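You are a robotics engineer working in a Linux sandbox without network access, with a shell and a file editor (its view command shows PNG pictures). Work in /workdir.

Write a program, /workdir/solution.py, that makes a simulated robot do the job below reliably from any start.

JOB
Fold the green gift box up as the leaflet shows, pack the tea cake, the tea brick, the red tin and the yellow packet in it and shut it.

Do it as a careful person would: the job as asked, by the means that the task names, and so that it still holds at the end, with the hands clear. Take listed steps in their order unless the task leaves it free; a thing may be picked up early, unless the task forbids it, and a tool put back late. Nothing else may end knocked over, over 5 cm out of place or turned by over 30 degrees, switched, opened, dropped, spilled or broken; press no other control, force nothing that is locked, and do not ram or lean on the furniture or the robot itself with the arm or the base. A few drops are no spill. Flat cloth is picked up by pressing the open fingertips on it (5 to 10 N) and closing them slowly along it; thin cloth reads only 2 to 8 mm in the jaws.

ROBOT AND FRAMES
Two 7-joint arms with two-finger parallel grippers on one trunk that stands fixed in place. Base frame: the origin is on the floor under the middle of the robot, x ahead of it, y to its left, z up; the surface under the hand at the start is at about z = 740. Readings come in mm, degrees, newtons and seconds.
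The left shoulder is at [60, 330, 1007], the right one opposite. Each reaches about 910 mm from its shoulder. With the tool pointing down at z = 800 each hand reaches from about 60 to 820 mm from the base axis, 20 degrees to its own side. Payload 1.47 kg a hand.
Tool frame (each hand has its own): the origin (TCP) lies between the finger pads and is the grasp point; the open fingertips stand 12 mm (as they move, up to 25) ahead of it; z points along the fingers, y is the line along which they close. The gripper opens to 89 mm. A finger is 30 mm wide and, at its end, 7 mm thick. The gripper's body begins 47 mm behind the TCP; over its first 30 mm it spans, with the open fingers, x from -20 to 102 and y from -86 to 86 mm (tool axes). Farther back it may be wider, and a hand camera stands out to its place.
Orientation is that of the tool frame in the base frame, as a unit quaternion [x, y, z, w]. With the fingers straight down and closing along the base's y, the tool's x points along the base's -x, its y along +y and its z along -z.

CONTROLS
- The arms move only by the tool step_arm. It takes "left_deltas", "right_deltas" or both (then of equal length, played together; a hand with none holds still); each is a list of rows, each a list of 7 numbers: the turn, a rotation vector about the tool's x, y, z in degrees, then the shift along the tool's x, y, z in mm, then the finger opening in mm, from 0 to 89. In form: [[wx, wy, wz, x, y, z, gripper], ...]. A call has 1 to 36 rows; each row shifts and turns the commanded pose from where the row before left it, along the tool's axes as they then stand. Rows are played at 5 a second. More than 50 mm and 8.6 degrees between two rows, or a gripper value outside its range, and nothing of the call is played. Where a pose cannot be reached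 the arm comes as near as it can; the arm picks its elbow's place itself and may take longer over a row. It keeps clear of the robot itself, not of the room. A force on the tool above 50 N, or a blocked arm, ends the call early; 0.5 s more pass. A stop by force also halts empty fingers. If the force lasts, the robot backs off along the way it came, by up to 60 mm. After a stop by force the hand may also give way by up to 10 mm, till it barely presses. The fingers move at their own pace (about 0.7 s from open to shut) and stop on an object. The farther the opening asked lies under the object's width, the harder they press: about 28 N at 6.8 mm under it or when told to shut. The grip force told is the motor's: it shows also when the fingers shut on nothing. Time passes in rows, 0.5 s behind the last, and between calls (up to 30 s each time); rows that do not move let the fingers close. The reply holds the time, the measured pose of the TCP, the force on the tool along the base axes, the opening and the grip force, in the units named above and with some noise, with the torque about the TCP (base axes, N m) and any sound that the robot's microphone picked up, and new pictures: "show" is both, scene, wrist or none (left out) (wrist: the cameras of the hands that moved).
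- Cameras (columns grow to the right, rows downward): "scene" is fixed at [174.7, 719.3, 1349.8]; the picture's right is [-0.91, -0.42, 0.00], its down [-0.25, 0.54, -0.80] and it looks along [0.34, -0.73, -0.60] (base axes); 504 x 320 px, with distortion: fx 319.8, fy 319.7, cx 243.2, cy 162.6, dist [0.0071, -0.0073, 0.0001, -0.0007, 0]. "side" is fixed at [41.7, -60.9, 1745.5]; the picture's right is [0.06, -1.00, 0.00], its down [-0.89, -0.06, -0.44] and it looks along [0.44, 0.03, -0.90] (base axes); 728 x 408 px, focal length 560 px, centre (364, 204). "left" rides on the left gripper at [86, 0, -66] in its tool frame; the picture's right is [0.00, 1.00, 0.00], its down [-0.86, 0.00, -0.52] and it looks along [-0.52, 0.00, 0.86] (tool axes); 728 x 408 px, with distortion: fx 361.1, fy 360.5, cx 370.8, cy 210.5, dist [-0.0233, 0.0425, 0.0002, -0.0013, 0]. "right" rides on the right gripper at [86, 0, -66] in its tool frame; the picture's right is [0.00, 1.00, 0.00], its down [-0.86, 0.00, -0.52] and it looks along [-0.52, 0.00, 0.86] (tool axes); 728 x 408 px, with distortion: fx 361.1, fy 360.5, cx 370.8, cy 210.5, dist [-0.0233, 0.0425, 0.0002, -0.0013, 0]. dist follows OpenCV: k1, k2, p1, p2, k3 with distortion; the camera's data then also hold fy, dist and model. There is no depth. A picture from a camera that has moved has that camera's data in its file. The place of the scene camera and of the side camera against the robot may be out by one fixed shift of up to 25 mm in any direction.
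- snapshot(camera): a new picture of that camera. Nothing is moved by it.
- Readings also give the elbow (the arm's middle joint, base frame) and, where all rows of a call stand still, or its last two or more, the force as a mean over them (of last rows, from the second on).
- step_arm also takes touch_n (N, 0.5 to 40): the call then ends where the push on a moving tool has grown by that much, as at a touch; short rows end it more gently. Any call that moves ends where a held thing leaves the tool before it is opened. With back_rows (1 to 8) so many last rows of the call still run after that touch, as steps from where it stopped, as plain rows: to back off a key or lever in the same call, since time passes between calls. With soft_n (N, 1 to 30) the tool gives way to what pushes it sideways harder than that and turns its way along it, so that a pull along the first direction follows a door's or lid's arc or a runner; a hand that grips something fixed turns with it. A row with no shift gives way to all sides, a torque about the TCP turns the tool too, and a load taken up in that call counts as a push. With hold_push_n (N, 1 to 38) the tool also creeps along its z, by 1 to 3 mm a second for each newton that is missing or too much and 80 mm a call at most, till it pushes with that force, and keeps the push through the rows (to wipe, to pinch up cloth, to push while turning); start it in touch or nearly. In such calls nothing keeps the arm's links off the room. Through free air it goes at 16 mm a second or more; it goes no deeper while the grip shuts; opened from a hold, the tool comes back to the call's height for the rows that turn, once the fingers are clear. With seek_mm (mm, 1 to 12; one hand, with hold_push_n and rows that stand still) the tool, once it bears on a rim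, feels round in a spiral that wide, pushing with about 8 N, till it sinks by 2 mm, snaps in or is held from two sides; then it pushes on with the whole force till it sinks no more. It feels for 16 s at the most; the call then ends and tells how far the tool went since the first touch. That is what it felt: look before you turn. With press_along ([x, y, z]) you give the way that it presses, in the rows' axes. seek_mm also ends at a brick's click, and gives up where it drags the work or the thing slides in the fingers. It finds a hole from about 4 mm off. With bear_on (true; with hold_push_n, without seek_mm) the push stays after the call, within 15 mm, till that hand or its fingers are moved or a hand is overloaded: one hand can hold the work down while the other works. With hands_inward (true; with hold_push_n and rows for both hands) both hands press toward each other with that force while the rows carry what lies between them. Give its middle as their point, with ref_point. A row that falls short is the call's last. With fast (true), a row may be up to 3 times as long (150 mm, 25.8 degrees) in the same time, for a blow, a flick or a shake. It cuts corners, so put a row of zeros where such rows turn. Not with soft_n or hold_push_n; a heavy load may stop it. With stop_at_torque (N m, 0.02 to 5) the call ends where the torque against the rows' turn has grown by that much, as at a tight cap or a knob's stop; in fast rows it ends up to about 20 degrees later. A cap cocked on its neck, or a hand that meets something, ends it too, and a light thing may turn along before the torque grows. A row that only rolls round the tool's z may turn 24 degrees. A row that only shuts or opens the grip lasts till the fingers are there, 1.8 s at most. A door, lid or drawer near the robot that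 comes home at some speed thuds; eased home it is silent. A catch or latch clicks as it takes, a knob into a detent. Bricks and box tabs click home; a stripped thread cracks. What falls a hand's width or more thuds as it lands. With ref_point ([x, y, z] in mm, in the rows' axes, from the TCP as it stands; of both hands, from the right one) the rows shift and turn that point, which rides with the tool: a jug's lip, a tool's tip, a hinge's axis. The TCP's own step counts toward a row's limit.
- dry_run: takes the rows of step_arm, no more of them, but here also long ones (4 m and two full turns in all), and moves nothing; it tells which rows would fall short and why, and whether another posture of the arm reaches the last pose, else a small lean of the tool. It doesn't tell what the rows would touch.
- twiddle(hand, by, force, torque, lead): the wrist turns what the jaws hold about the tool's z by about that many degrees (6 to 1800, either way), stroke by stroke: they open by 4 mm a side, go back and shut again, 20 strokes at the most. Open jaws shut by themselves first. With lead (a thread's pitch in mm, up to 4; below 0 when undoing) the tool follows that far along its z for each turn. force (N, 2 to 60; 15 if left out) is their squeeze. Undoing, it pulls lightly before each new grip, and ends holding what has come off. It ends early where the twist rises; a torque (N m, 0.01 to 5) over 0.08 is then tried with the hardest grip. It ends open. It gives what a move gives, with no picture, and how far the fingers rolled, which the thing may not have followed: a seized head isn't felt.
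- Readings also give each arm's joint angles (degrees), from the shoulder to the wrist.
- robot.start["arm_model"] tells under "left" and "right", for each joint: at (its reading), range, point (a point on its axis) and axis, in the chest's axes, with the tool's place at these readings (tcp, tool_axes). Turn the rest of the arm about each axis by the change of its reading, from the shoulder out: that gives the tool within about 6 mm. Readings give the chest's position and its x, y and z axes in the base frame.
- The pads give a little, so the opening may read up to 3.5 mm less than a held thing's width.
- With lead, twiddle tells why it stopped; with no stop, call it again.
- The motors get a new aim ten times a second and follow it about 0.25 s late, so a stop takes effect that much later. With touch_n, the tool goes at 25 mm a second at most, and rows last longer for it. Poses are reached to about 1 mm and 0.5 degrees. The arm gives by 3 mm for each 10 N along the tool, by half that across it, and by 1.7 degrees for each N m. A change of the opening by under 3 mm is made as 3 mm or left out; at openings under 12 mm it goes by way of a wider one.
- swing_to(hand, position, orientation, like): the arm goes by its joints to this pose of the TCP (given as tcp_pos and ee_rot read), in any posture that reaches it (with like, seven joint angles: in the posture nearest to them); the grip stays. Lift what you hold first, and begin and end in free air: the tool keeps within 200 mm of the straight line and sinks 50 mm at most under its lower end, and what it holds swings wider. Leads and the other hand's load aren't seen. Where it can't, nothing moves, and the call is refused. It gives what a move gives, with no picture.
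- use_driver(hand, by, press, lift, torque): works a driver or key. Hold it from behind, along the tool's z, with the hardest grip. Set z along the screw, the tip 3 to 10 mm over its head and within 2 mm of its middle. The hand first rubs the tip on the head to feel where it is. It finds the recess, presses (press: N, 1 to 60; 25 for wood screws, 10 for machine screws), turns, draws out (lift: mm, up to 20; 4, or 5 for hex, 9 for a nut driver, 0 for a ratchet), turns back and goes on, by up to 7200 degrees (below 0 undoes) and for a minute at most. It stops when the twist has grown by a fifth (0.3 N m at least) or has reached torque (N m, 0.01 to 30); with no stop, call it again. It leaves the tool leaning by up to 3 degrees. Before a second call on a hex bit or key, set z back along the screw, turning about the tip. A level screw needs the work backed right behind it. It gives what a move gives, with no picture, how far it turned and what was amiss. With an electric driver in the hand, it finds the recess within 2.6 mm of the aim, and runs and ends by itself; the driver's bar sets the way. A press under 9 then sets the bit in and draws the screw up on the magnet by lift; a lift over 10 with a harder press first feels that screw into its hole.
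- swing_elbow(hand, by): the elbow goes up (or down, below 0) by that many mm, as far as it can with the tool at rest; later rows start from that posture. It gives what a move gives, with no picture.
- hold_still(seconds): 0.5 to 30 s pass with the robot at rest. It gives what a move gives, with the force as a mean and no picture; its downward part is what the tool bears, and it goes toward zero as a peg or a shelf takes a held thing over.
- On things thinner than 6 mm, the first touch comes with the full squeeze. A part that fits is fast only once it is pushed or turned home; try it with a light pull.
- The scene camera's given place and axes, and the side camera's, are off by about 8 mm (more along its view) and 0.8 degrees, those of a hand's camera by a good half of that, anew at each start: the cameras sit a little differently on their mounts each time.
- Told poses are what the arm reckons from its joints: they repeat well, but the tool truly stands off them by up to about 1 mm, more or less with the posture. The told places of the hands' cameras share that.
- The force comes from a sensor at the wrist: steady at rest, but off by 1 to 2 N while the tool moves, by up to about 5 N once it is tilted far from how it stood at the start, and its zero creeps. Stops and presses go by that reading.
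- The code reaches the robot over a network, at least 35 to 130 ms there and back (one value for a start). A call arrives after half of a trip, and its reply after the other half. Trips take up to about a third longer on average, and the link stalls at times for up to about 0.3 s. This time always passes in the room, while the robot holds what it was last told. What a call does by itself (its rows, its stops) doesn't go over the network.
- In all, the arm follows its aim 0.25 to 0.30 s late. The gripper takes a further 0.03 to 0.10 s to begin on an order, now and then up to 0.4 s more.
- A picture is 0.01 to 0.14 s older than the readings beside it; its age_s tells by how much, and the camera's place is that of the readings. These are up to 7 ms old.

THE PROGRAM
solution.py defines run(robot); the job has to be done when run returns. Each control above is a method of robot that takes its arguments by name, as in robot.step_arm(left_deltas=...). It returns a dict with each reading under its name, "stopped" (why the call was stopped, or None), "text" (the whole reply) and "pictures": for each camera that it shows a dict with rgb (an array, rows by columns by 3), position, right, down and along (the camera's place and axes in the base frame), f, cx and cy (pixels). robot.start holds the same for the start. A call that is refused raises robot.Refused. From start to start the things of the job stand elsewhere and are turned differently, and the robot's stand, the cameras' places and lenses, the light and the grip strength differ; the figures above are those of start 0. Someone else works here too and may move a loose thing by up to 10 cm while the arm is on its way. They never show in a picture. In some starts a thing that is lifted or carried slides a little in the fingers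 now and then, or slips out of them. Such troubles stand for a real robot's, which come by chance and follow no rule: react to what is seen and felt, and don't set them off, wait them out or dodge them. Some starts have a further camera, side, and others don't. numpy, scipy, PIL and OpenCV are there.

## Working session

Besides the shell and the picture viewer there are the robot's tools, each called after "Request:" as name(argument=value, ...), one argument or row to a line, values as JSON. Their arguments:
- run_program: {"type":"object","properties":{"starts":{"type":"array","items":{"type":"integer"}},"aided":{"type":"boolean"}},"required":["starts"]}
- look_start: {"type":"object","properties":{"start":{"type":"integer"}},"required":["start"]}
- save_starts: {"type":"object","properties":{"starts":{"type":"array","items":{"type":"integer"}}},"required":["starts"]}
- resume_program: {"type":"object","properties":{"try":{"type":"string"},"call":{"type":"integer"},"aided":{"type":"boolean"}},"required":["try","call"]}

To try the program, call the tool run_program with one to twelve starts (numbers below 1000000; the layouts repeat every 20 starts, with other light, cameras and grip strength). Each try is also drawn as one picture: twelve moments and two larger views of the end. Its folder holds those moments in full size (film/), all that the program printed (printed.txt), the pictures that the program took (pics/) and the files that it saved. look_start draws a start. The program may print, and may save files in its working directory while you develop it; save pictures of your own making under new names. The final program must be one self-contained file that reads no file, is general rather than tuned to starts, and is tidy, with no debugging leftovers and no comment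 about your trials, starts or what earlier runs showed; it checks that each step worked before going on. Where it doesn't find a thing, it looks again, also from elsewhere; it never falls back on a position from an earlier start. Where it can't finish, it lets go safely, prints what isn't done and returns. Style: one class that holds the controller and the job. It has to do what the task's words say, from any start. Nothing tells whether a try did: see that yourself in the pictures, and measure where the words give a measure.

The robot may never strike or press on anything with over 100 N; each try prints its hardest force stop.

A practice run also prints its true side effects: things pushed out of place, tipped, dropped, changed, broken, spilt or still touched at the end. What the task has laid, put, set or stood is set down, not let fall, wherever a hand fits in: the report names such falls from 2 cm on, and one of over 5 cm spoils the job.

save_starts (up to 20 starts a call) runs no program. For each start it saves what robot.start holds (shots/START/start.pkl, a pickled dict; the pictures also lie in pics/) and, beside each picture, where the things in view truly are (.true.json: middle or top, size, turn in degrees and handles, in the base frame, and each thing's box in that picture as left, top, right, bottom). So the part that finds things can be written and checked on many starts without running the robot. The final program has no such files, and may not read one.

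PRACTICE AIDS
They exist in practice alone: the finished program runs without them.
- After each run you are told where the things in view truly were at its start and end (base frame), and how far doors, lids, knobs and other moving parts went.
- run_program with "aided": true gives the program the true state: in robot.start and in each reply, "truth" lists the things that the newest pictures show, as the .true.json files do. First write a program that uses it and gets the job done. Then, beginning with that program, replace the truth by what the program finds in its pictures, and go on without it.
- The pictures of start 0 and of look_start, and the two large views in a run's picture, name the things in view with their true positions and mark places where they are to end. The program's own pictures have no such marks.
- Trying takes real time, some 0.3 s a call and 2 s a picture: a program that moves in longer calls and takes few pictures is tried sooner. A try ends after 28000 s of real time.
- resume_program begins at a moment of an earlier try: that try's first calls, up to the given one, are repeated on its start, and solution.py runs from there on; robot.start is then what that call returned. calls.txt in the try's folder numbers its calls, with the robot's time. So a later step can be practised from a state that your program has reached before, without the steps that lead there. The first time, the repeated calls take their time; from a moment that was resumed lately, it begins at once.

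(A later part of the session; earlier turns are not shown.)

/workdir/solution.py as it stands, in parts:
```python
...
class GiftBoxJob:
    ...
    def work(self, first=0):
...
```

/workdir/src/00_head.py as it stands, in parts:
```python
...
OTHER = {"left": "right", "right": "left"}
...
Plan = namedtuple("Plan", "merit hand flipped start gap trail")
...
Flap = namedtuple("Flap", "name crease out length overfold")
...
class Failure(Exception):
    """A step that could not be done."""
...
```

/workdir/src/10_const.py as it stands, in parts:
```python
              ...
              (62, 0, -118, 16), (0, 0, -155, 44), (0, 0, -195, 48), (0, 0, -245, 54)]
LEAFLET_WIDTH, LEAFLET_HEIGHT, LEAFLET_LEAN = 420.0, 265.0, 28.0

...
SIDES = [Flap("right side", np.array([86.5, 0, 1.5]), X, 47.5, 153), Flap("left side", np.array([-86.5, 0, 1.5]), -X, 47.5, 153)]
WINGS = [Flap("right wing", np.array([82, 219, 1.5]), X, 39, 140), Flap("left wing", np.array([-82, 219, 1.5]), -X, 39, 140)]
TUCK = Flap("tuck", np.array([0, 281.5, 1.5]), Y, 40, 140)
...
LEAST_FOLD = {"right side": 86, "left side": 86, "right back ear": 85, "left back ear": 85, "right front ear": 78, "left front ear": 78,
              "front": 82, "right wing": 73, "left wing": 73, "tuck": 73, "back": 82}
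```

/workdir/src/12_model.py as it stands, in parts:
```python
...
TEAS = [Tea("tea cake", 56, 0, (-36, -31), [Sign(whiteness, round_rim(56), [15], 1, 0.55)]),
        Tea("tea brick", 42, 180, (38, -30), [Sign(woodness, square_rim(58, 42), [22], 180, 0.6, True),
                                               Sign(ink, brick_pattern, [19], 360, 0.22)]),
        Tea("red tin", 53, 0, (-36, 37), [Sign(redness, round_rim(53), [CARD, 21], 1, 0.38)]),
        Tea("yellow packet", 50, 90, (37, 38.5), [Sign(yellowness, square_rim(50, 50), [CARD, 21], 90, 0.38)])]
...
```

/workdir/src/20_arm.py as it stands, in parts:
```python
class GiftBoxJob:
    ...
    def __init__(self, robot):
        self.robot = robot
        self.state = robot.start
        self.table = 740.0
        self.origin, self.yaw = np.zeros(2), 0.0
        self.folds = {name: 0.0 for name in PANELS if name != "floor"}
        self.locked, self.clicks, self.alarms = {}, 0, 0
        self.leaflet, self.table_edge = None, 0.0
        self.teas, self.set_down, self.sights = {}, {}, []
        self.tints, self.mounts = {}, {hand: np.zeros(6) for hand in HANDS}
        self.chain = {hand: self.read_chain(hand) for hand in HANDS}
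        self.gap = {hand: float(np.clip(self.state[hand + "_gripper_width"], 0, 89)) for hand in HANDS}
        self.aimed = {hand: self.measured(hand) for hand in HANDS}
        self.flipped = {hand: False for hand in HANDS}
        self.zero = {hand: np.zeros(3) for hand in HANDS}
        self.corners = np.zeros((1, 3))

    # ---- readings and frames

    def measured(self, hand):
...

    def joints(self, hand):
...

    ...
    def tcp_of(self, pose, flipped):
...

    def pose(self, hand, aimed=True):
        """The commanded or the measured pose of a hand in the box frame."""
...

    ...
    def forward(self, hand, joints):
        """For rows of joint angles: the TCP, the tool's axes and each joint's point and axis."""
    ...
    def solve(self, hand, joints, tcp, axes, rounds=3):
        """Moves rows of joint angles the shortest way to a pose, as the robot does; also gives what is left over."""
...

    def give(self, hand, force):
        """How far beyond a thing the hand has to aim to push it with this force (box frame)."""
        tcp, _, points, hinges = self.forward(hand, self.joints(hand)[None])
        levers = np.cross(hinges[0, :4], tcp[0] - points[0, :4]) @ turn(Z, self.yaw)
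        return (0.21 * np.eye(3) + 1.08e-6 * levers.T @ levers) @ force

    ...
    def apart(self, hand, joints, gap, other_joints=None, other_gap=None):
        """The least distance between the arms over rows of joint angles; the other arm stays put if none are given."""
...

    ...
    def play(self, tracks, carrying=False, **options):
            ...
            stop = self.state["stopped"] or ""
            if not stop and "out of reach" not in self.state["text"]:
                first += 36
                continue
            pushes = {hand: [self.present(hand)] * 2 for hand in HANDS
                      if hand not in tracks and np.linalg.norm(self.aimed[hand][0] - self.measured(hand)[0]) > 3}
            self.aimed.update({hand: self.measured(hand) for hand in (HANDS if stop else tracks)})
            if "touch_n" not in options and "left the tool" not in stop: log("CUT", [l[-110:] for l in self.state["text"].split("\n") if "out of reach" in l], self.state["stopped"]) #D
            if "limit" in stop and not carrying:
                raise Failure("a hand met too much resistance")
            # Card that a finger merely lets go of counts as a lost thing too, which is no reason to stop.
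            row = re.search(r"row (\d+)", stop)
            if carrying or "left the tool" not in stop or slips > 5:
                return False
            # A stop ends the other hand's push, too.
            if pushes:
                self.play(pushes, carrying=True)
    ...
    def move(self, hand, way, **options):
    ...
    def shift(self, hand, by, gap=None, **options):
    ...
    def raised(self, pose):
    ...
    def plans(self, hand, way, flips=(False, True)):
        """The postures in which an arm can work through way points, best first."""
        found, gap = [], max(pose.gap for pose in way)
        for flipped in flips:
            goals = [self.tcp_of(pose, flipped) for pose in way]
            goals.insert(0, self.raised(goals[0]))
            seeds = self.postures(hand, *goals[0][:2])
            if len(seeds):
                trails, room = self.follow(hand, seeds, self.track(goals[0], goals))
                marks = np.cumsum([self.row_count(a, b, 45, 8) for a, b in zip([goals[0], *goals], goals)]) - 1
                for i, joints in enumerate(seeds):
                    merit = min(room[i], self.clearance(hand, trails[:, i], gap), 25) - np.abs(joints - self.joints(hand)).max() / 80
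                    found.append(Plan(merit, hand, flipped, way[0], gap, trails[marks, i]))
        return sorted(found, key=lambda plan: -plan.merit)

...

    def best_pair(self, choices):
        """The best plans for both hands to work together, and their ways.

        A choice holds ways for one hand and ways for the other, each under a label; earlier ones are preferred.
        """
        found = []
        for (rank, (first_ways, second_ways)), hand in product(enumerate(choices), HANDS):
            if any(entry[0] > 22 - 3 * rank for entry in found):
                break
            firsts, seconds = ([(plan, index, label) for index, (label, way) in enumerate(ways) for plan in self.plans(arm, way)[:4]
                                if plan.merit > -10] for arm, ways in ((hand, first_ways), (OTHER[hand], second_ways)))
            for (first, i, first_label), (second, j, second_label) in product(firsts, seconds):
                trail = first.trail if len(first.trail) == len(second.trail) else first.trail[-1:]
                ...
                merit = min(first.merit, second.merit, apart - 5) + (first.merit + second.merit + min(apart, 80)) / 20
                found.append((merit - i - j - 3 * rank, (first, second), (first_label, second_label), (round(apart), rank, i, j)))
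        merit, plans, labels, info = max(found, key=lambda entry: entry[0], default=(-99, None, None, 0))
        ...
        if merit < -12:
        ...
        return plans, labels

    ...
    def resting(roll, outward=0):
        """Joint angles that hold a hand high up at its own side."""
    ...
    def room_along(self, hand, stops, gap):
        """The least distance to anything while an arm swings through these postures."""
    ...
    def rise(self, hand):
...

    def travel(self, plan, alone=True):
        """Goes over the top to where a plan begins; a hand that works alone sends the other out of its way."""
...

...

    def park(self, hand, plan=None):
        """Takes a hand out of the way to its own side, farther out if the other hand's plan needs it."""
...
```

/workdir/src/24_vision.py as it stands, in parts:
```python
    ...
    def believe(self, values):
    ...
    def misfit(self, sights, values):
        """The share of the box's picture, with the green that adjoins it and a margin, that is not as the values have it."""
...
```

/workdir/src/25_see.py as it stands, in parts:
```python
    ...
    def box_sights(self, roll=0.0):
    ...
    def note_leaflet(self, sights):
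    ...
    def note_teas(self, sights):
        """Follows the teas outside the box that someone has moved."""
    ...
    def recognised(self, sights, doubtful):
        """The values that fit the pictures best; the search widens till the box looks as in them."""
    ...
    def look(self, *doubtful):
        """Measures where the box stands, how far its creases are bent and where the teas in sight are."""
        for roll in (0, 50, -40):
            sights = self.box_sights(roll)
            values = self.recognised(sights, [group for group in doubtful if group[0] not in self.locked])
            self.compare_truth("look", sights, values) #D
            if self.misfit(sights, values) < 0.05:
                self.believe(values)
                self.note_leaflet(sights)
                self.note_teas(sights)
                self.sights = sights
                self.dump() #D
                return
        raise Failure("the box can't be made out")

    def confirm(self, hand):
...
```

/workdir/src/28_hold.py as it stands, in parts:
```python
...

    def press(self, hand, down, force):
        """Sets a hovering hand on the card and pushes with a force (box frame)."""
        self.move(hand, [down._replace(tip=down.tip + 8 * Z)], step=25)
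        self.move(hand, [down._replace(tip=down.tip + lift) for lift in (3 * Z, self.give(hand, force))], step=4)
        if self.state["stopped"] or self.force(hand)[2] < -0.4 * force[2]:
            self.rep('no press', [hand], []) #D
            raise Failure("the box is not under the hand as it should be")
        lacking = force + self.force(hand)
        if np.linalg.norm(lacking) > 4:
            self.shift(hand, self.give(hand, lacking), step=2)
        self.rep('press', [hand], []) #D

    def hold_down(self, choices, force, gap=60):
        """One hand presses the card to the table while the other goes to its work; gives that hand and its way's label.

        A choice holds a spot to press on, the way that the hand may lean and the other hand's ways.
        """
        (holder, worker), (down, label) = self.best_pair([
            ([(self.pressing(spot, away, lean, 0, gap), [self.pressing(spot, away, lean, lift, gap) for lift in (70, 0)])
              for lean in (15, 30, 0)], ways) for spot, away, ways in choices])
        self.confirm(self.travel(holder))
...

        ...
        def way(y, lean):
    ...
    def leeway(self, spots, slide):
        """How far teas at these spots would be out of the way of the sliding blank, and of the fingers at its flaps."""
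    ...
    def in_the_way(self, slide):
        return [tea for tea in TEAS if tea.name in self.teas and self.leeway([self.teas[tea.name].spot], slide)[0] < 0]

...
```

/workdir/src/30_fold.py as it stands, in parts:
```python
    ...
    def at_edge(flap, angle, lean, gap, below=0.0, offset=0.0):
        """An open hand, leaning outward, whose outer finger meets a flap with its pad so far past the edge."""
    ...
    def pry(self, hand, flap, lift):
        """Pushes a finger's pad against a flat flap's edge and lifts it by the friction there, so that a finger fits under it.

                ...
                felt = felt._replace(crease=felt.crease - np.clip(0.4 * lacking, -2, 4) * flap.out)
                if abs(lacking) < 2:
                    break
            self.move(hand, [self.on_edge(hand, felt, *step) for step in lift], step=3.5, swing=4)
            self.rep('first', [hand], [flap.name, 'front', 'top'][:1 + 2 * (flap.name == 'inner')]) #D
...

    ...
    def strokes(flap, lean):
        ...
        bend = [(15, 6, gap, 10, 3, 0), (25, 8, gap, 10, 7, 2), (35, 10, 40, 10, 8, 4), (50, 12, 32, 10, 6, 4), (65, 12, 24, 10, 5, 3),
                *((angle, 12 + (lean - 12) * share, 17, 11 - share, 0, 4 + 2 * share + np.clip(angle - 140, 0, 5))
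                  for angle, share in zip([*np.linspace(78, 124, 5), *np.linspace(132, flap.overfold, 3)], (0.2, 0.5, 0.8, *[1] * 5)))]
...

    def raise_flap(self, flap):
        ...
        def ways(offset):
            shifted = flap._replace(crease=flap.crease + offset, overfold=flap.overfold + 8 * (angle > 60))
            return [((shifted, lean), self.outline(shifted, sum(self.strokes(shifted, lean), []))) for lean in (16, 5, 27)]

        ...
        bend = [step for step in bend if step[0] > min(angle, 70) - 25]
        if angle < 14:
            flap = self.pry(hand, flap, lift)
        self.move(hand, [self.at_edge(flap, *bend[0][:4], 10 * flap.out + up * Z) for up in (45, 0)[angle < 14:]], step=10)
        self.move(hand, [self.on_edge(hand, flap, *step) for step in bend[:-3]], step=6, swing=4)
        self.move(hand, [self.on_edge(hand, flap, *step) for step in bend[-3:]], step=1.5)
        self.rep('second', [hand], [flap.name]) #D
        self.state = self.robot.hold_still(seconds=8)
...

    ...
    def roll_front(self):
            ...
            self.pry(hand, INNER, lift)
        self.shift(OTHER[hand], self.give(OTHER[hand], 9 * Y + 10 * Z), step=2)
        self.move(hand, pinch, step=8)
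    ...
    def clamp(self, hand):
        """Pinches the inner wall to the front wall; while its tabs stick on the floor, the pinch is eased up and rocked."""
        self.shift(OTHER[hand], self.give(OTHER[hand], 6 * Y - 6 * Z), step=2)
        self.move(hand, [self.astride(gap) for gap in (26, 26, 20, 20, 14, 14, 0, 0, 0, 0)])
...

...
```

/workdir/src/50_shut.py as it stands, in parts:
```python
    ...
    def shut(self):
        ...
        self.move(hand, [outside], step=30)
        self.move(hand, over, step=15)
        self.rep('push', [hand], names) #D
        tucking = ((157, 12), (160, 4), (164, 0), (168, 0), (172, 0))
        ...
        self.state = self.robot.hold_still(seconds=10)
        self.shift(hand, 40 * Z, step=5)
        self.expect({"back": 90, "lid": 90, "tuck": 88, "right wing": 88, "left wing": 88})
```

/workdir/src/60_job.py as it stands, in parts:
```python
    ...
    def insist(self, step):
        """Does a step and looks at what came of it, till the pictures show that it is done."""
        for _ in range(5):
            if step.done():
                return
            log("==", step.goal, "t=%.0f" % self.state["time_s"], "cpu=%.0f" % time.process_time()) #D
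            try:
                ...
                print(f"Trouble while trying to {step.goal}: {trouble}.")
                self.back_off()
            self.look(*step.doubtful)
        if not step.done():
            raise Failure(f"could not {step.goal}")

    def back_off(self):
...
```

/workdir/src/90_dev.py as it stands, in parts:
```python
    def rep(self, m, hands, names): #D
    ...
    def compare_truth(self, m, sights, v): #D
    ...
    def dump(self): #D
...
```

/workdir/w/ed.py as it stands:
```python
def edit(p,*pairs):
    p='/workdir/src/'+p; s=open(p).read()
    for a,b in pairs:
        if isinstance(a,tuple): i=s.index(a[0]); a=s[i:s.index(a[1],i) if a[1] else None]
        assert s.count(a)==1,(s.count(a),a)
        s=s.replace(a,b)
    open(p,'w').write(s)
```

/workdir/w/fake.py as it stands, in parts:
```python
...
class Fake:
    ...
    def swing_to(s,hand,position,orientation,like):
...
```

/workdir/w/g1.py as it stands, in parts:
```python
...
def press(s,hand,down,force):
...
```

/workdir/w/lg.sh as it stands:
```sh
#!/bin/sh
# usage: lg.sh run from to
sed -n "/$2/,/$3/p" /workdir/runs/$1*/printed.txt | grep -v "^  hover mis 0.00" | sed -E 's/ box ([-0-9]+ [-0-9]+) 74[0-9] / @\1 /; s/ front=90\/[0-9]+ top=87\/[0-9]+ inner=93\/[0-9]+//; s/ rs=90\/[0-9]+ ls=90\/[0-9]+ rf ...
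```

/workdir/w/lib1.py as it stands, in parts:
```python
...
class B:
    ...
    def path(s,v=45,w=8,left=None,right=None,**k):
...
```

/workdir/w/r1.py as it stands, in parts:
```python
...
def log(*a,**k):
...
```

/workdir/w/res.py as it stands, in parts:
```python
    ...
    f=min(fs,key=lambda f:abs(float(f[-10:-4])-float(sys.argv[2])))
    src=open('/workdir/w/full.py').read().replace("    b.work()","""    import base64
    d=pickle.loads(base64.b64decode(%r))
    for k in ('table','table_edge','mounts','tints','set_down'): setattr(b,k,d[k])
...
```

View /workdir/w/o.png

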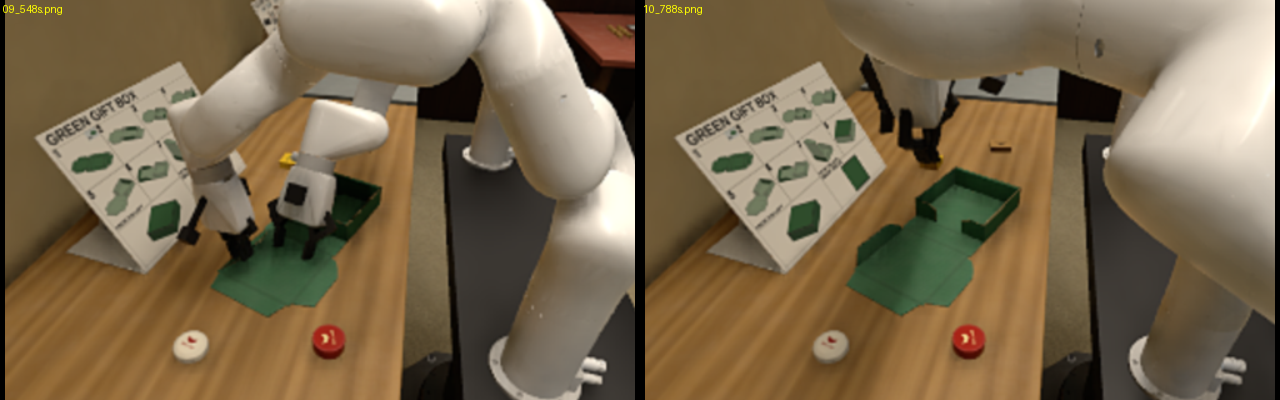

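```bash
cd /workdir; cp -r src bak/src_1000; cat > w/t.py <<'EOF'
import sys; sys.path.insert(0,'/workdir/w')
from ed import edit
edit('10_const.py',
 ('X, 39, 140), Flap("left wing", np.array([-82, 219, 1.5]), -X, 39, 140)]','X, 39, 160), Flap("left wing", np.array([-82, 219, 1.5]), -X, 39, 160)]'),
 ('"right wing": 73, "left wing": 73','"right wing": 91, "left wing": 91'),
 ('LEAFLET_WIDTH, LEAFLET_HEIGHT','MOST_GIVE = 35.0  # An arm that stays much farther behind its aim counts as blocked.\nLEAFLET_WIDTH, LEAFLET_HEIGHT'))
edit('20_arm.py',
 ('''    def give(self, hand, force):
        """How far beyond a thing the hand has to aim to push it with this force (box frame)."""
        tcp, _, points, hinges = self.forward(hand, self.joints(hand)[None])''',
  '''    def give(self, hand, force, joints=None):
        """How far beyond a thing the hand has to aim to push it with this force (box frame)."""
        tcp, _, points, hinges = self.forward(hand, (self.joints(hand) if joints is None else joints)[None])'''),
 ('''        self.corners = np.zeros((1, 3))
''','''        self.corners = np.zeros((1, 3))
        self.followed, self.failed = [], []
'''),
 ('''                    found.append(Plan(merit, hand, flipped, way[0], gap, trails[marks, i]))''',
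  '''                    failures = sum(plan.hand == hand and np.abs(plan.trail[1] - trails[marks[1], i]).max() < 6 for plan in self.failed)
                    found.append(Plan(merit - 4 * min(failures, 2), hand, flipped, way[0], gap, trails[marks, i]))'''),
 ('''        """The postures in which an arm can work through way points, best first."""''',
  '''        """The postures in which an arm can work through way points, best first; those that just failed count less."""'''),
 ('def best_pair(self, choices):','def best_pair(self, choices, push=0 * Z):'),
 ('''        A choice holds ways for one hand and ways for the other, each under a label; earlier ones are preferred.
''','''        A choice holds ways for one hand, which then has to push so, and ways for the other, each under a label.
        Earlier ones are preferred.
'''),
 ('''                found.append((merit - i - j - 3 * rank, (first, second), (first_label, second_label), (round(apart), rank, i, j)))''',
  '''                strain = max(np.linalg.norm(self.give(hand, push, first.trail[-1])) - MOST_GIVE + 3, 0)
                found.append((merit - i - j - 3 * rank - strain, (first, second), (first_label, second_label), (round(apart), rank, i, j)))'''),
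 (('    def travel(self, plan, alone=True):','    def park('),'''    def routes(self, hand, goal):
        """Postures to swing through on the way to one, the route with most room first."""
        before, after = self.resting(self.joints(hand)[6]), self.resting(goal[6])
        higher = [self.solve(hand, joints[None], at[0] + 110 * Z, axes[0], 8)[0][0] for joints in (self.joints(hand), goal)
                  for at, axes, _, _ in [self.forward(hand, joints[None])]]
        routes = [[], higher[1:], higher, [before], [after], [before, after], [after, higher[1]], [higher[0], before, after, higher[1]]]
        return sorted(routes, key=lambda stops: 2 * len(stops) - min(self.room_along(hand, stops + [goal], self.gap[hand]), 25))

    def travel(self, plan, alone=True):
        """Goes over the top to where a plan begins; a hand that works alone sends the other out of its way."""
        hand, goal = plan.hand, plan.trail[0]
        self.followed.append(plan)
        self.rise(hand)
        direct = np.vstack([np.linspace(self.joints(hand), goal, 10)[3:], plan.trail])
        if alone and self.apart(hand, direct, max(plan.gap, self.gap[hand])) < 30:
            self.park(OTHER[hand], plan)
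        above = self.raised(self.tcp_of(plan.start, plan.flipped))
        for attempt in range(4):
            if all(self.swing(hand, stop) for stop in self.routes(hand, goal)[attempt]) and self.swing(hand, goal, above):
                break
        else:
            raise Failure(f"the {hand} arm finds no way to its place")
        self.flipped[hand] = plan.flipped
        if not self.move(hand, [plan.start] * 4):
            raise Failure(f"the {hand} hand was stopped on its way")
        log("arrived", hand, self.measured(hand)[0] - self.aimed[hand][0]) if np.linalg.norm(self.measured(hand)[0] - self.aimed[hand][0]) > 2.5 else 0 #D
        log("posture", hand, self.joints(hand) - plan.trail[1]) if np.abs(self.joints(hand) - plan.trail[1]).max() > 15 else 0 #D
        self.zero[hand], self.aimed[hand] = np.array(self.state[hand + "_ft_force"]), self.measured(hand)
        return hand

    def swing(self, hand, joints, target=None):
        """Takes an arm by its joints to a posture, or to the nearest one with the TCP at a target; tells whether it got there."""
        tcp, axes = target[:2] if target else (part[0] for part in self.forward(hand, joints[None])[:2])
        if np.abs(joints - self.joints(hand)).max() < 3:
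            return True
        try:
            self.state = self.robot.swing_to(hand=hand, position=tcp.tolist(), like=joints.tolist(),
                                             orientation=Rotation.from_matrix(axes).as_quat().tolist())
        except self.robot.Refused as refusal:
            log("swing refused", hand, str(refusal)[:150], self.joints(hand), joints) #D
            return False
        self.aimed[hand] = self.measured(hand)
        if self.state["stopped"] or np.linalg.norm(self.aimed[hand][0] - tcp) > 15: log("swing stopped", hand, self.state["text"][:300], self.joints(hand), joints) #D
        if self.state["stopped"]:
            self.aimed[OTHER[hand]] = self.measured(OTHER[hand])
            raise Failure(f"the {hand} arm was stopped on its way")
        return np.linalg.norm(self.aimed[hand][0] - tcp) < 15

'''),
 ('''            if "limit" in stop and not carrying:''','''            if ("limit" in stop or "blocked" in stop) and not carrying:'''))
edit('28_hold.py',
 (('    def press(self, hand','    def hold_down'),'''    def press(self, hand, down, force):
        """Sets a hovering hand on the card and pushes with a force (box frame), as far as the arm brings it up."""
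        self.move(hand, [down._replace(tip=down.tip + 8 * Z)], step=25)
        force = force * min(1, (MOST_GIVE - 3) / np.linalg.norm(self.give(hand, force)))
        self.move(hand, [down._replace(tip=down.tip + lift) for lift in (3 * Z, self.give(hand, force))], step=4)
        if self.state["stopped"] or self.force(hand)[2] < -0.4 * force[2]:
            self.rep('no press', [hand], []) #D
            raise Failure("the box is not under the hand as it should be")
        lacking = force + self.force(hand)
        if np.linalg.norm(lacking) > 4:
            self.push_more(hand, lacking)
        self.rep('press', [hand], []) #D

    def push_more(self, hand, force):
        """Adds a force to the push of a hand."""
        at = self.pose(hand, aimed=False).tip
        beyond = self.pose(hand).tip - at + self.give(hand, force)
        self.move(hand, [self.pose(hand)._replace(tip=at + beyond * min(1, MOST_GIVE / np.linalg.norm(beyond)))], step=2)

'''),
 ('''for lean in (15, 30, 0)], ways) for spot, away, ways in choices])''','''for lean in (15, 30, 0)], ways) for spot, away, ways in choices], force)'''))
edit('30_fold.py',
 ('''self.shift(OTHER[hand], self.give(OTHER[hand], 9 * Y + 10 * Z), step=2)''','''self.push_more(OTHER[hand], 9 * Y + 10 * Z)'''),
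 ('''self.shift(OTHER[hand], self.give(OTHER[hand], 6 * Y - 6 * Z), step=2)''','''self.push_more(OTHER[hand], 6 * Y - 6 * Z)'''),
 ('''                if abs(lacking) < 2:
                    break
''','''                if -2 < lacking < 1.5:
                    break
            if lacking > push / 2:
                raise Failure(f"the edge of the {flap.name} is not felt")
'''),
 ('''4 + 2 * share + np.clip(angle - 140, 0, 5))''','''4 + 2 * share + np.clip(angle - 140, 0, 5) * ("side" in flap.name))'''),
 ('''        if angle < 14:
            flap = self.pry(hand, flap, lift)
        self.move(hand, [self.at_edge(flap, *bend[0][:4], 10 * flap.out + up * Z) for up in (45, 0)[angle < 14:]], step=10)
''','''        if angle < 14:
            flap = self.pry(hand, flap, lift)
        else:
            self.move(hand, [self.at_edge(flap, *bend[0][:4], 10 * flap.out + 45 * Z)], step=10)
        self.move(hand, [self.at_edge(flap, *bend[0][:4], 10 * flap.out)], step=10)
'''))
edit('50_shut.py',
 ('''        self.move(hand, over, step=15)
''','''        self.move(hand, over[:-3], step=15)
        if not self.move(hand, over[-3:], step=5, touch_n=10):
            self.rep('caught', [hand], names + ['right wing', 'left wing', 'right side', 'left side']) #D
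            raise Failure("the lid's wings catch on the sides")
'''),
 ("        self.shift(hand, 40 * Z, step=5)\n","        self.shift(hand, 40 * Z, step=5)\n        self.rep('free', [hand], names + ['right wing', 'left wing', 'right side', 'left side']) #D\n"))
edit('60_job.py',
 ('''        for _ in range(5):
            if step.done():
                return
''','''        failed = []
        for _ in range(5):
            if step.done():
                return
            self.followed, self.failed = [], failed
'''),
 ('''                self.back_off()
            self.look(*step.doubtful)
''','''                self.back_off()
            failed, self.failed = failed + self.followed, []
            self.look(*step.doubtful)
'''))
edit('25_see.py',
 (('        for roll in (0, 50, -40):','        raise Failure("the box can\'t be made out")'),'''        for roll in (0, 50, -40):
            with suppress(Failure):
                sights = self.box_sights(roll)
                values = self.recognised(sights, [group for group in doubtful if group[0] not in self.locked])
                self.compare_truth("look", sights, values) #D
                if self.misfit(sights, values) < 0.05:
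                    self.believe(values)
                    self.note_leaflet(sights)
                    self.note_teas(sights)
                    self.sights = sights
                    self.dump() #D
                    return
'''))
EOF
python3 w/t.py; sh mk.sh w/full.py; cd w; python3 g1.py
```

```text
062_start42
    right [ 16. 175.   7.] give [-15. -10. -34.] 38 tq [ 5. 25.  4. 18.  0.  6.  0.] q [ 44.  40.   2.  98.  10.  29. 147.]
['13(21,22,31;200)']
    right [  0. 166.  10.] give [ -7.  -7. -28.] 30 tq [ 2. 22. -1. 12.  0.  4.  0.] q [ 34.  36.  15. 113.  35.   6. 120.]
['25(22,23,39;010)']
062_start48
    left [-16. 175.  10.] give [ 16. -10. -40.] 45 tq [ 6. 29.  2. 20. -0.  7. -0.] q [ 36.  51.   8.  84.  21.  19. 135.]
['8(21,22,44;110)']
    left [ 16. 175.  10.] give [ -5. -15. -37.] 40 tq [-6. 26. -8. 16.  0.  4. -0.] q [ 38.  49.   8.  89.  20.  16. 137.]
['9(20,22,44;210)']
    left [  0. 166.  10.] give [  8.  -8. -35.] 37 tq [ 2. 25. -0. 15.  0.  5. -0.] q [ 36.  49.   9.  89.  22.  17. 135.]
['20(22,24,39;010)']
062_start43
    right [-33. 219.  10.] give [  9.   2. -17.] 19 tq [  1. -12. -12.   9.  -2.   1.   0.] q [ 143.  -59. -115.  100.  -37.   84.   44.]
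['26(23,24,38;010)']
    left [ 33. 219.  10.] give [ -1. -13. -28.] 31 tq [-5. 22. -2. 13.  1.  2. -0.] q [ 69.  37.  -7. 103. -44.  32. -83.]
['27(24,24,37;010)']
    left [  0. 166.  10.] give [ 11.  -3. -27.] 29 tq [ 4. 21.  1. 12. -0.  3. -0.] q [ 37.  33.  11. 113.  50.  20.  89.]
['25(22,25,39;010)']
062_start45
    left [-16. 175.  10.] give [ 17.  -5. -32.] 37 tq [ 3. 25.  0. 19. -1.  4. -0.] q [ 27.  36.   8. 105.  45.  30.  84.]
['17(22,22,44;110)']
    left [ 33. 219.  10.] give [  2. -12. -27.] 30 tq [-4. 21. -1. 13.  0.  3. -0.] q [ 59.  34. -10. 110. -48.  23. -88.]
['26(24,24,28;010)']
    left [  0. 166.  10.] give [ 13.  -0. -27.] 30 tq [ 4. 21.  2. 13. -1.  2. -0.] q [ 28.  34.   8. 110.  47.  29.  81.]
['25(22,25,39;010)']
```

```bash
cd /workdir; cat > w/t.py <<'EOF'
import sys; sys.path.insert(0,'/workdir/w')
from ed import edit
edit('20_arm.py',('Plan(merit - 4 * min(failures, 2), hand','Plan(max(merit - 4 * min(failures, 2), min(merit, 0)), hand'))
s=open('/workdir/w/res.py').read()
s=s.replace('''"""    import base64
''','''"""    if robot.start['time_s']<1:
        b.work(); return log('end t=%%.0f cpu=%%.0f'%%(b.state['time_s'],time.process_time()),time.strftime('%%H:%%M:%%S'))
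    import base64
''')
open('/workdir/w/res.py','w').write(s)
EOF
python3 w/t.py; cd w; python3 res.py 062.43 885 "b.work(5)"; tail -22 ../solution.py | cut -c1-200; python3 r1.py 0 8 13
```

```text
062_start43 call 404
        d.update(belief=self.belief(), leaflet=tuple(self.leaflet), teas={k: tuple(v) for k, v in self.teas.items()}) #D
        pickle.dump(d, open('state_%06.1f.pkl' % self.state['time_s'], 'wb')) #D

class Tap:
    def __init__(s,r): s.r=r; s.job=None
    def __getattr__(s,n): return getattr(s.r,n)
    def snapshot(s,camera):
        o=s.r.snapshot(camera=camera); truth(s.job,o); return o
def run(robot):
    global DEEP
    DEEP='truth' in robot.start
    t=Tap(robot); b=t.job=GiftBoxJob(t); truth(b,robot.start); log('wall',time.strftime('%H:%M:%S'))
    if robot.start['time_s']<1:
        b.work(); return log('end t=%.0f cpu=%.0f'%(b.state['time_s'],time.process_time()),time.strftime('%H:%M:%S'))
    import base64
    d=pickle.loads(base64.b64decode(b'gASVmgUAAAAAAAB9lCiMBXRhYmxllIwWbnVtcHkuX2NvcmUubXVsdGlhcnJheZSMBnNjYWxhcpSTlIwFbnVtcHmUjAVkdHlwZZSTlIwCZjiUiYiHlFKUKEsDjAE8lE5OTkr/////Sv////9LAHSUYkMIAAAAAAAgh0
    for k in ('table','table_edge','mounts','tints','set_down'): setattr(b,k,d[k])
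    b.locked=d.get('locked',dict(LOCKED) if d['belief']['front']>80 else {}); d['belief'].update(b.locked)
    b.believe(d['belief']); b.leaflet=Match(*d['leaflet']); b.teas={k:Match(*v) for k,v in d['teas'].items()}
    b.sights=[b.sight(h) for h in HANDS]
    b.work(5)
    log('end t=%.0f cpu=%.0f'%(b.state['time_s'],time.process_time()),time.strftime('%H:%M:%S'))
0 room (-15,0,-15) 22s/722
8 room (-60,0,0) cket>71 | be !1 | wings 11(22,22,44;110) 16s/739
13 room (0,0,0) | fe 14(22,10,73;010) 30s/681
```

Request:
resume_program(
  try="062_start43",
  call=404,
  aided=true,
)

```text
start 43: the program ran to its end; ended at 1584 s after 334 calls; force stops 0; side effects: none; picture: runs/063_start43/film.png
truly, at the start (base frame, mm): green gift box middle [448.0, 26.0, 741.0], turned 178.0 degrees; tea cake middle [452.0, 403.0, 750.0], turned -1.0 degrees; green gift box inside top [448.0, 24.0, 743.0], turned 178.0 degrees; tea brick middle [576.0, -296.0, 749.0], turned -21.0 degrees; red tin middle [374.0, 318.0, 750.0], turned 95.0 degrees; yellow packet middle [369.0, -419.0, 750.0], turned -163.0 degrees; green gift box lid middle [439.0, -179.0, 741.0], turned to 0.0 degrees (shut 90.0, open 0.0); green gift box right lid wing middle [339.0, -178.0, 741.0], turned to 0.0 degrees (shut 90.0, open 0.0); green gift box lid flap middle [435.0, -275.0, 741.0], turned to 0.0 degrees (shut 90.0, open 0.0); green gift box back wall middle [443.0, -79.0, 741.0], turned to -0.0 degrees (shut 90.0, open 0.0); green gift box inner wall middle [455.0, 184.0, 741.0], turned to 0.0 degrees (shut 90.0, open 0.0); green gift box left lid wing middle [539.0, -187.0, 741.0], turned to 0.0 degrees (shut 90.0, open 0.0); green gift box wall top middle [454.0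, 158.0, 741.0], turned to -0.0 degrees (shut 90.0, open 0.0); green gift box front wall middle [452.0, 131.0, 741.0], turned to -0.0 degrees (shut 90.0, open 0.0); green gift box right back ear middle [334.0, -74.0, 741.0], turned to 0.0 degrees (shut 90.0, open 0.0); green gift box right front ear middle [343.0, 138.0, 741.0], turned to -0.0 degrees (shut 90.0, open 0.0)
truly, at the end (base frame, mm): green gift box middle [453.0, 30.0, 742.0], turned 178.0 degrees; tea cake middle [491.0, 63.0, 753.0], turned -94.0 degrees; green gift box inside top [453.0, 28.0, 743.0], turned 178.0 degrees; tea brick middle [420.0, 65.0, 753.0], turned -93.0 degrees; red tin middle [459.0, -182.0, 753.0], turned -84.0 degrees; yellow packet middle [416.0, -2.0, 754.0], turned 178.0 degrees; green gift box lid flap middle [441.0, -253.0, 761.0], turned to 85.2 degrees (shut 90.0, open 0.0); green gift box right lid wing middle [365.0, -175.0, 759.0], turned to 99.7 degrees (shut 90.0, open 0.0); green gift box left lid wing middle [527.0, -182.0, 760.0], turned to 87.9 degrees (shut 90.0, open 0.0); green gift box lid middle [444.0, -175.0, 741.0], turned to 0.1 degrees (shut 90.0, open 0.0); green gift box wall top middle [456.0, 109.0, 789.0], turned to 88.1 degrees (shut 90.0, open 0.0); green gift box front wall middle [456.0, 112.0, 765.0], turned to 89.4 degrees (shut 90.0, open 0.0); green gift box right front ear middle [399.0, 111.0, 764.0], turned to 89.6 degrees (shut 90.0, open 0.0); green gift box inner wall middle [456.0, 105.0, 766.0], turned to 91.0 degrees (shut 90.0, open 0.0); green gift box left front ear middle [514.0, 106.0, 765.0], turned to 89.6 degrees (shut 90.0, open 0.0); green gift box back wall middle [449.0, -75.0, 742.0], turned to -0.1 degrees (shut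 90.0, open 0.0)
truly, parts that move: green gift box lid turns from 90 (shut) to 0 (open) degrees: 0 at the start, -0.9 to 0.6 on the way, 0.1 at the end; green gift box right lid wing turns from 90 (shut) to 0 (open) degrees: 0 at the start, 0 to 172 on the way, 99.7 at the end; green gift box lid flap turns from 90 (shut) to 0 (open) degrees: 0 at the start, 0 to 144.2 on the way, 85.2 at the end; green gift box back wall turns from 90 (shut) to 0 (open) degrees: -0 at the start, -0.4 to 0.8 on the way, -0.1 at the end; green gift box inner wall turns from 90 (shut) to 0 (open) degrees: 0 at the start, 0 to 108.6 on the way, 91 at the end; green gift box left lid wing turns from 90 (shut) to 0 (open) degrees: 0 at the start, 0 to 147.4 on the way, 87.9 at the end; green gift box wall top turns from 90 (shut) to 0 (open) degrees: -0 at the start, -0 to 97.8 on the way, 88.1 at the end; green gift box front wall turns from 90 (shut) to 0 (open) degrees: -0 at the start, -0.3 to 90.2 on the way, 89.4 at the end
91 tuck=80/85 rs=90/92 ls=90/89 rfe=90/90 lfe=90/90 rbe=92/93 lbe=91/92 rw=98/100 lw=87/87
== raise the left wing t=1324 cpu=83
pair 27 ('left', 24, 24, 38, 0, 1, 0)
  hover mis 0.008 vs truth 1.3 2.4 -0.1 vs last -1.2 -0.5 0.1
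  press l [ 31.9 215.7   7.9] F[ 9.  -1.7 36.6] g66.0 box 452 30 742 177 0
  hover mis 0.001 vs truth 1.8 1.1 -0.2 vs last -0.7 -1.8 -0.0
  second r [-50.2 218.3  20.5] F[-4.6  3.3 24.3] g18.0 lw=146 box 453 30 742 177 0
  look mis 0.003 vs truth 1.2 2.5 -0.0 vs last -0.2 -0.3 0.2 front=90/89 top=87/88 inner=93/91 tuck=81/85 rs=90/92 ls=90/89 rfe=90/90 lfe=90/90 rbe=93/93 lbe=91/92 rw=98/100 lw=87/87
== raise the left wing t=1383 cpu=90
pair 23 ('left', 20, 22, 38, 0, 1, 0)
  hover mis 0.007 vs truth 0.4 2.2 -0.0 vs last -0.9 -0.4 -0.0
  press l [ 31.8 215.7   7.6] F[ 8.5 -1.9 37.4] g66.4 box 453 30 742 177 0
  hover mis 0.004 vs truth -1.6 2.7 -0.2 vs last -2.9 0.1 -0.2
  second r [-51.4 218.   20.8] F[-3.7  2.3 22.4] g17.6 lw=145 box 453 30 742 177 0
  look mis 0.003 vs truth 1.6 2.9 0.1 vs last 0.4 0.4 0.1 front=90/89 top=87/88 inner=93/91 tuck=81/85 rs=90/92 ls=90/89 rfe=90/90 lfe=90/90 rbe=93/93 lbe=91/92 rw=99/100 lw=87/87
== raise the left wing t=1449 cpu=97
pair 23 ('left', 20, 22, 38, 0, 1, 0)
  hover mis 0.008 vs truth 0.1 2.0 0.3 vs last -1.6 -0.9 0.3
  press l [ 32.3 216.    8. ] F[ 8.6 -1.7 35.8] g65.6 box 453 30 742 177 0
  hover mis 0.004 vs truth -2.6 2.6 0.3 vs last -4.2 -0.3 0.2
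  second r [-49.9 217.6  20.5] F[-3.8  2.3 23.8] g18.4 lw=146 box 453 30 742 177 0
  look mis 0.003 vs truth 1.6 2.7 -0.7 vs last -0.1 -0.2 0.2 front=90/89 top=87/88 inner=93/91 tuck=81/85 rs=90/92 ls=90/89 rfe=90/90 lfe=90/90 rbe=93/93 lbe=90/91 rw=98/100 lw=88/88
== raise the left wing t=1513 cpu=105
pair 19 ('left', 16, 20, 38, 0, 1, 0)
  hover mis 0.008 vs truth 0.4 1.8 -0.6 vs last -1.2 -0.9 0.0
  press l [ 31.1 215.5   7.2] F[ 7.7 -1.  36.3] g67.2 box 453 30 742 178 0
  hover mis 0.001 vs truth 0.8 1.4 -0.6 vs last -0.8 -1.3 0.0
  second r [-50.9 218.4  20.7] F[-3.2  1.3 23.4] g18.4 lw=145 box 453 30 742 178 0
  look mis 0.003 vs truth 1.5 2.5 -0.5 vs last -0.1 -0.2 0.1 front=90/89 top=87/88 inner=93/91 tuck=81/85 rs=90/92 ls=90/89 rfe=90/90 lfe=90/90 rbe=93/93 lbe=91/91 rw=98/100 lw=88/88
Giving up: could not raise the left wing. Not done: raise the left wing; raise the tuck; turn the back ears in; pack the tea cake; pack the tea brick; pack the red tin; pack the yellow packet; lift the lid; shut the lid.
end t=1584 cpu=113 10:21:15
```

```bash
cd /workdir; w/lg.sh 063 "wall" "end t"
```

```text
wall 10:08:41
== raise the right wing t=885 cpu=2
== make room t=885 cpu=2
slide (0, 0, 0)
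Trouble while trying to make room: the fingers met something at the tea brick.
 look mis 0.003 vs truth 1.7 2.2 0.0 vs last -0.2 -0.3 -0.1 tuck=81/85 rbe=94/93 lbe=92/92 rw=86/86 lw=88/87
== make room t=912 cpu=9
slide (0, 0, 0)
Trouble while trying to make room: the fingers met something at the red tin.
 look mis 0.003 vs truth 2.1 2.2 -0.0 vs last 1.4 0.0 -0.1 tuck=81/85 rbe=94/93 lbe=92/92 rw=86/86 lw=88/87
== make room t=943 cpu=15
slide (0, 0, 0)
Trouble while trying to make room: the fingers met something at the red tin.
 look mis 0.003 vs truth 1.4 2.4 -0.0 vs last 1.2 0.1 0.0 tuck=81/85 rbe=93/93 lbe=91/92 rw=86/86 lw=88/87
== make room t=972 cpu=21
slide (0, 0, 0)
 grip l [-34.2 31.3 5.9] F[ 0.1 0. -0.2] g52.4 @459 27 177 0
 down l [ -9.5 207.8 13. ] F[-0.1 -0.3 0.8] g52.8 @459 27 177 0
Trouble while trying to make room: the fingers met something at the yellow packet.
 look mis 0.003 vs truth 1.8 2.6 0.0 vs last -0.6 0.2 0.0 tuck=81/85 rbe=93/93 lbe=91/92 rw=86/86 lw=88/87
== make room t=1026 cpu=28
slide (0, 0, 0)
Trouble while trying to make room: the fingers met something at the yellow packet.
 look mis 0.004 vs truth 1.7 2.7 0.1 vs last -0.1 0.0 0.1 tuck=81/85 rbe=94/93 lbe=91/92 rw=86/86 lw=88/87
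Trouble while trying to raise the right wing: could not make room.
 look mis 0.004 vs truth 1.8 2.9 0.1 vs last 0.2 0.2 -0.0 tuck=81/85 rbe=93/93 lbe=91/92 rw=86/86 lw=88/87
== raise the right wing t=1063 cpu=39
== make room t=1063 cpu=39
slide (0, 0, 0)
Trouble while trying to make room: the fingers met something at the yellow packet.
 look mis 0.004 vs truth 1.8 2.4 -0.0 vs last 0.9 0.5 -0.1 tuck=81/85 rbe=93/93 lbe=91/92 rw=86/86 lw=88/87
== make room t=1092 cpu=45
slide (0, 0, 0)
Trouble while trying to make room: the fingers met something at the yellow packet.
 look mis 0.003 vs truth 1.7 2.6 -0.1 vs last -0.1 1.2 -0.1 tuck=81/85 rbe=93/93 lbe=90/92 rw=86/86 lw=88/87
== make room t=1120 cpu=51
slide (0, 0, 0)
Trouble while trying to make room: the fingers met something at the yellow packet.
 look mis 0.003 vs truth 2.0 3.1 0.1 vs last -4.7 0.4 0.2 tuck=81/85 rbe=93/93 lbe=91/92 rw=86/86 lw=88/87
== make room t=1155 cpu=56
slide (0, 0, 0)
Trouble while trying to make room: the fingers met something at the yellow packet.
 look mis 0.003 vs truth 2.0 2.1 0.1 vs last -0.0 0.0 0.0 tuck=81/85 rbe=93/93 lbe=91/92 rw=86/86 lw=88/87
== make room t=1184 cpu=63
slide (0, 0, 0)
Trouble while trying to make room: the fingers met something at the yellow packet.
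 look mis 0.003 vs truth 2.4 2.4 -0.2 vs last -1.6 0.3 -0.3 tuck=81/85 rbe=93/93 lbe=90/92 rw=86/86 lw=88/87
pair 26 ('right', 23, 24, 38, 0, 1, 0)
 press r [-30.7 218.1 7.9] F[-6.4 2.4 37. ] g65.6 @452 30 177 0
 second l [ 44.9 217.1 10.2] F[ 0.3 -1.1 3.8] g16.8 rw=172 @452 30 177 0
 look mis 0.003 vs truth 2.3 2.9 -0.2 vs last -0.1 0.5 -0.1 tuck=81/85 rbe=93/93 lbe=91/92 rw=98/100 lw=88/87
== raise the left wing t=1264 cpu=76
pair 27 ('left', 24, 24, 38, 0, 1, 0)
 press l [ 32.1 215.3 7.4] F[ 9.1 -1.2 37. ] g66.4 @452 30 177 0
 second r [-50.4 219.3 20.5] F[-4.8 1.5 19.8] g18.0 lw=146 @452 30 177 0
 look mis 0.003 vs truth 2.5 2.9 -0.2 vs last 0.2 0.0 0.1 tuck=80/85 rbe=92/93 lbe=91/92 rw=98/100 lw=87/87
== raise the left wing t=1324 cpu=83
pair 27 ('left', 24, 24, 38, 0, 1, 0)
 press l [ 31.9 215.7 7.9] F[ 9. -1.7 36.6] g66.0 @452 30 177 0
 second r [-50.2 218.3 20.5] F[-4.6 3.3 24.3] g18.0 lw=146 @453 30 177 0
 look mis 0.003 vs truth 1.2 2.5 -0.0 vs last -0.2 -0.3 0.2 tuck=81/85 rbe=93/93 lbe=91/92 rw=98/100 lw=87/87
== raise the left wing t=1383 cpu=90
pair 23 ('left', 20, 22, 38, 0, 1, 0)
 press l [ 31.8 215.7 7.6] F[ 8.5 -1.9 37.4] g66.4 @453 30 177 0
 second r [-51.4 218. 20.8] F[-3.7 2.3 22.4] g17.6 lw=145 @453 30 177 0
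 look mis 0.003 vs truth 1.6 2.9 0.1 vs last 0.4 0.4 0.1 tuck=81/85 rbe=93/93 lbe=91/92 rw=99/100 lw=87/87
== raise the left wing t=1449 cpu=97
pair 23 ('left', 20, 22, 38, 0, 1, 0)
 press l [ 32.3 216. 8. ] F[ 8.6 -1.7 35.8] g65.6 @453 30 177 0
 second r [-49.9 217.6 20.5] F[-3.8 2.3 23.8] g18.4 lw=146 @453 30 177 0
 look mis 0.003 vs truth 1.6 2.7 -0.7 vs last -0.1 -0.2 0.2 tuck=81/85 rbe=93/93 lbe=90/91 rw=98/100 lw=88/88
== raise the left wing t=1513 cpu=105
pair 19 ('left', 16, 20, 38, 0, 1, 0)
 press l [ 31.1 215.5 7.2] F[ 7.7 -1. 36.3] g67.2 @453 30 178 0
 second r [-50.9 218.4 20.7] F[-3.2 1.3 23.4] g18.4 lw=145 @453 30 178 0
 look mis 0.003 vs truth 1.5 2.5 -0.5 vs last -0.1 -0.2 0.1 tuck=81/85 rbe=93/93 lbe=91/91 rw=98/100 lw=88/88
Giving up: could not raise the left wing. Not done: raise the left wing; raise the tuck; turn the back ears in; pack the tea cake; pack the tea brick; pack the red tin; pack the yellow packe
end t=1584 cpu=113 10:21:15
```

```bash
cd /workdir; cat > w/t.py <<'EOF'
import sys; sys.path.insert(0,'/workdir/w')
from ed import edit
edit('28_hold.py',('''        return [tea for tea in TEAS if tea.name in self.teas and self.leeway([self.teas[tea.name].spot], slide)[0] < 0]''',
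'''        return [tea for tea in TEAS if tea.name in self.teas and not self.set_down.get(tea.name)
                and self.leeway([self.teas[tea.name].spot], slide)[0] < 0]'''))
edit('30_fold.py',('overfold=flap.overfold + 8 * (angle > 60))','overfold=flap.overfold + 6 * (angle > 60))'))
EOF
python3 w/t.py; cd w; python3 res.py 062.43 885 "b.work(5)"
```

```text
062_start43 call 404
```

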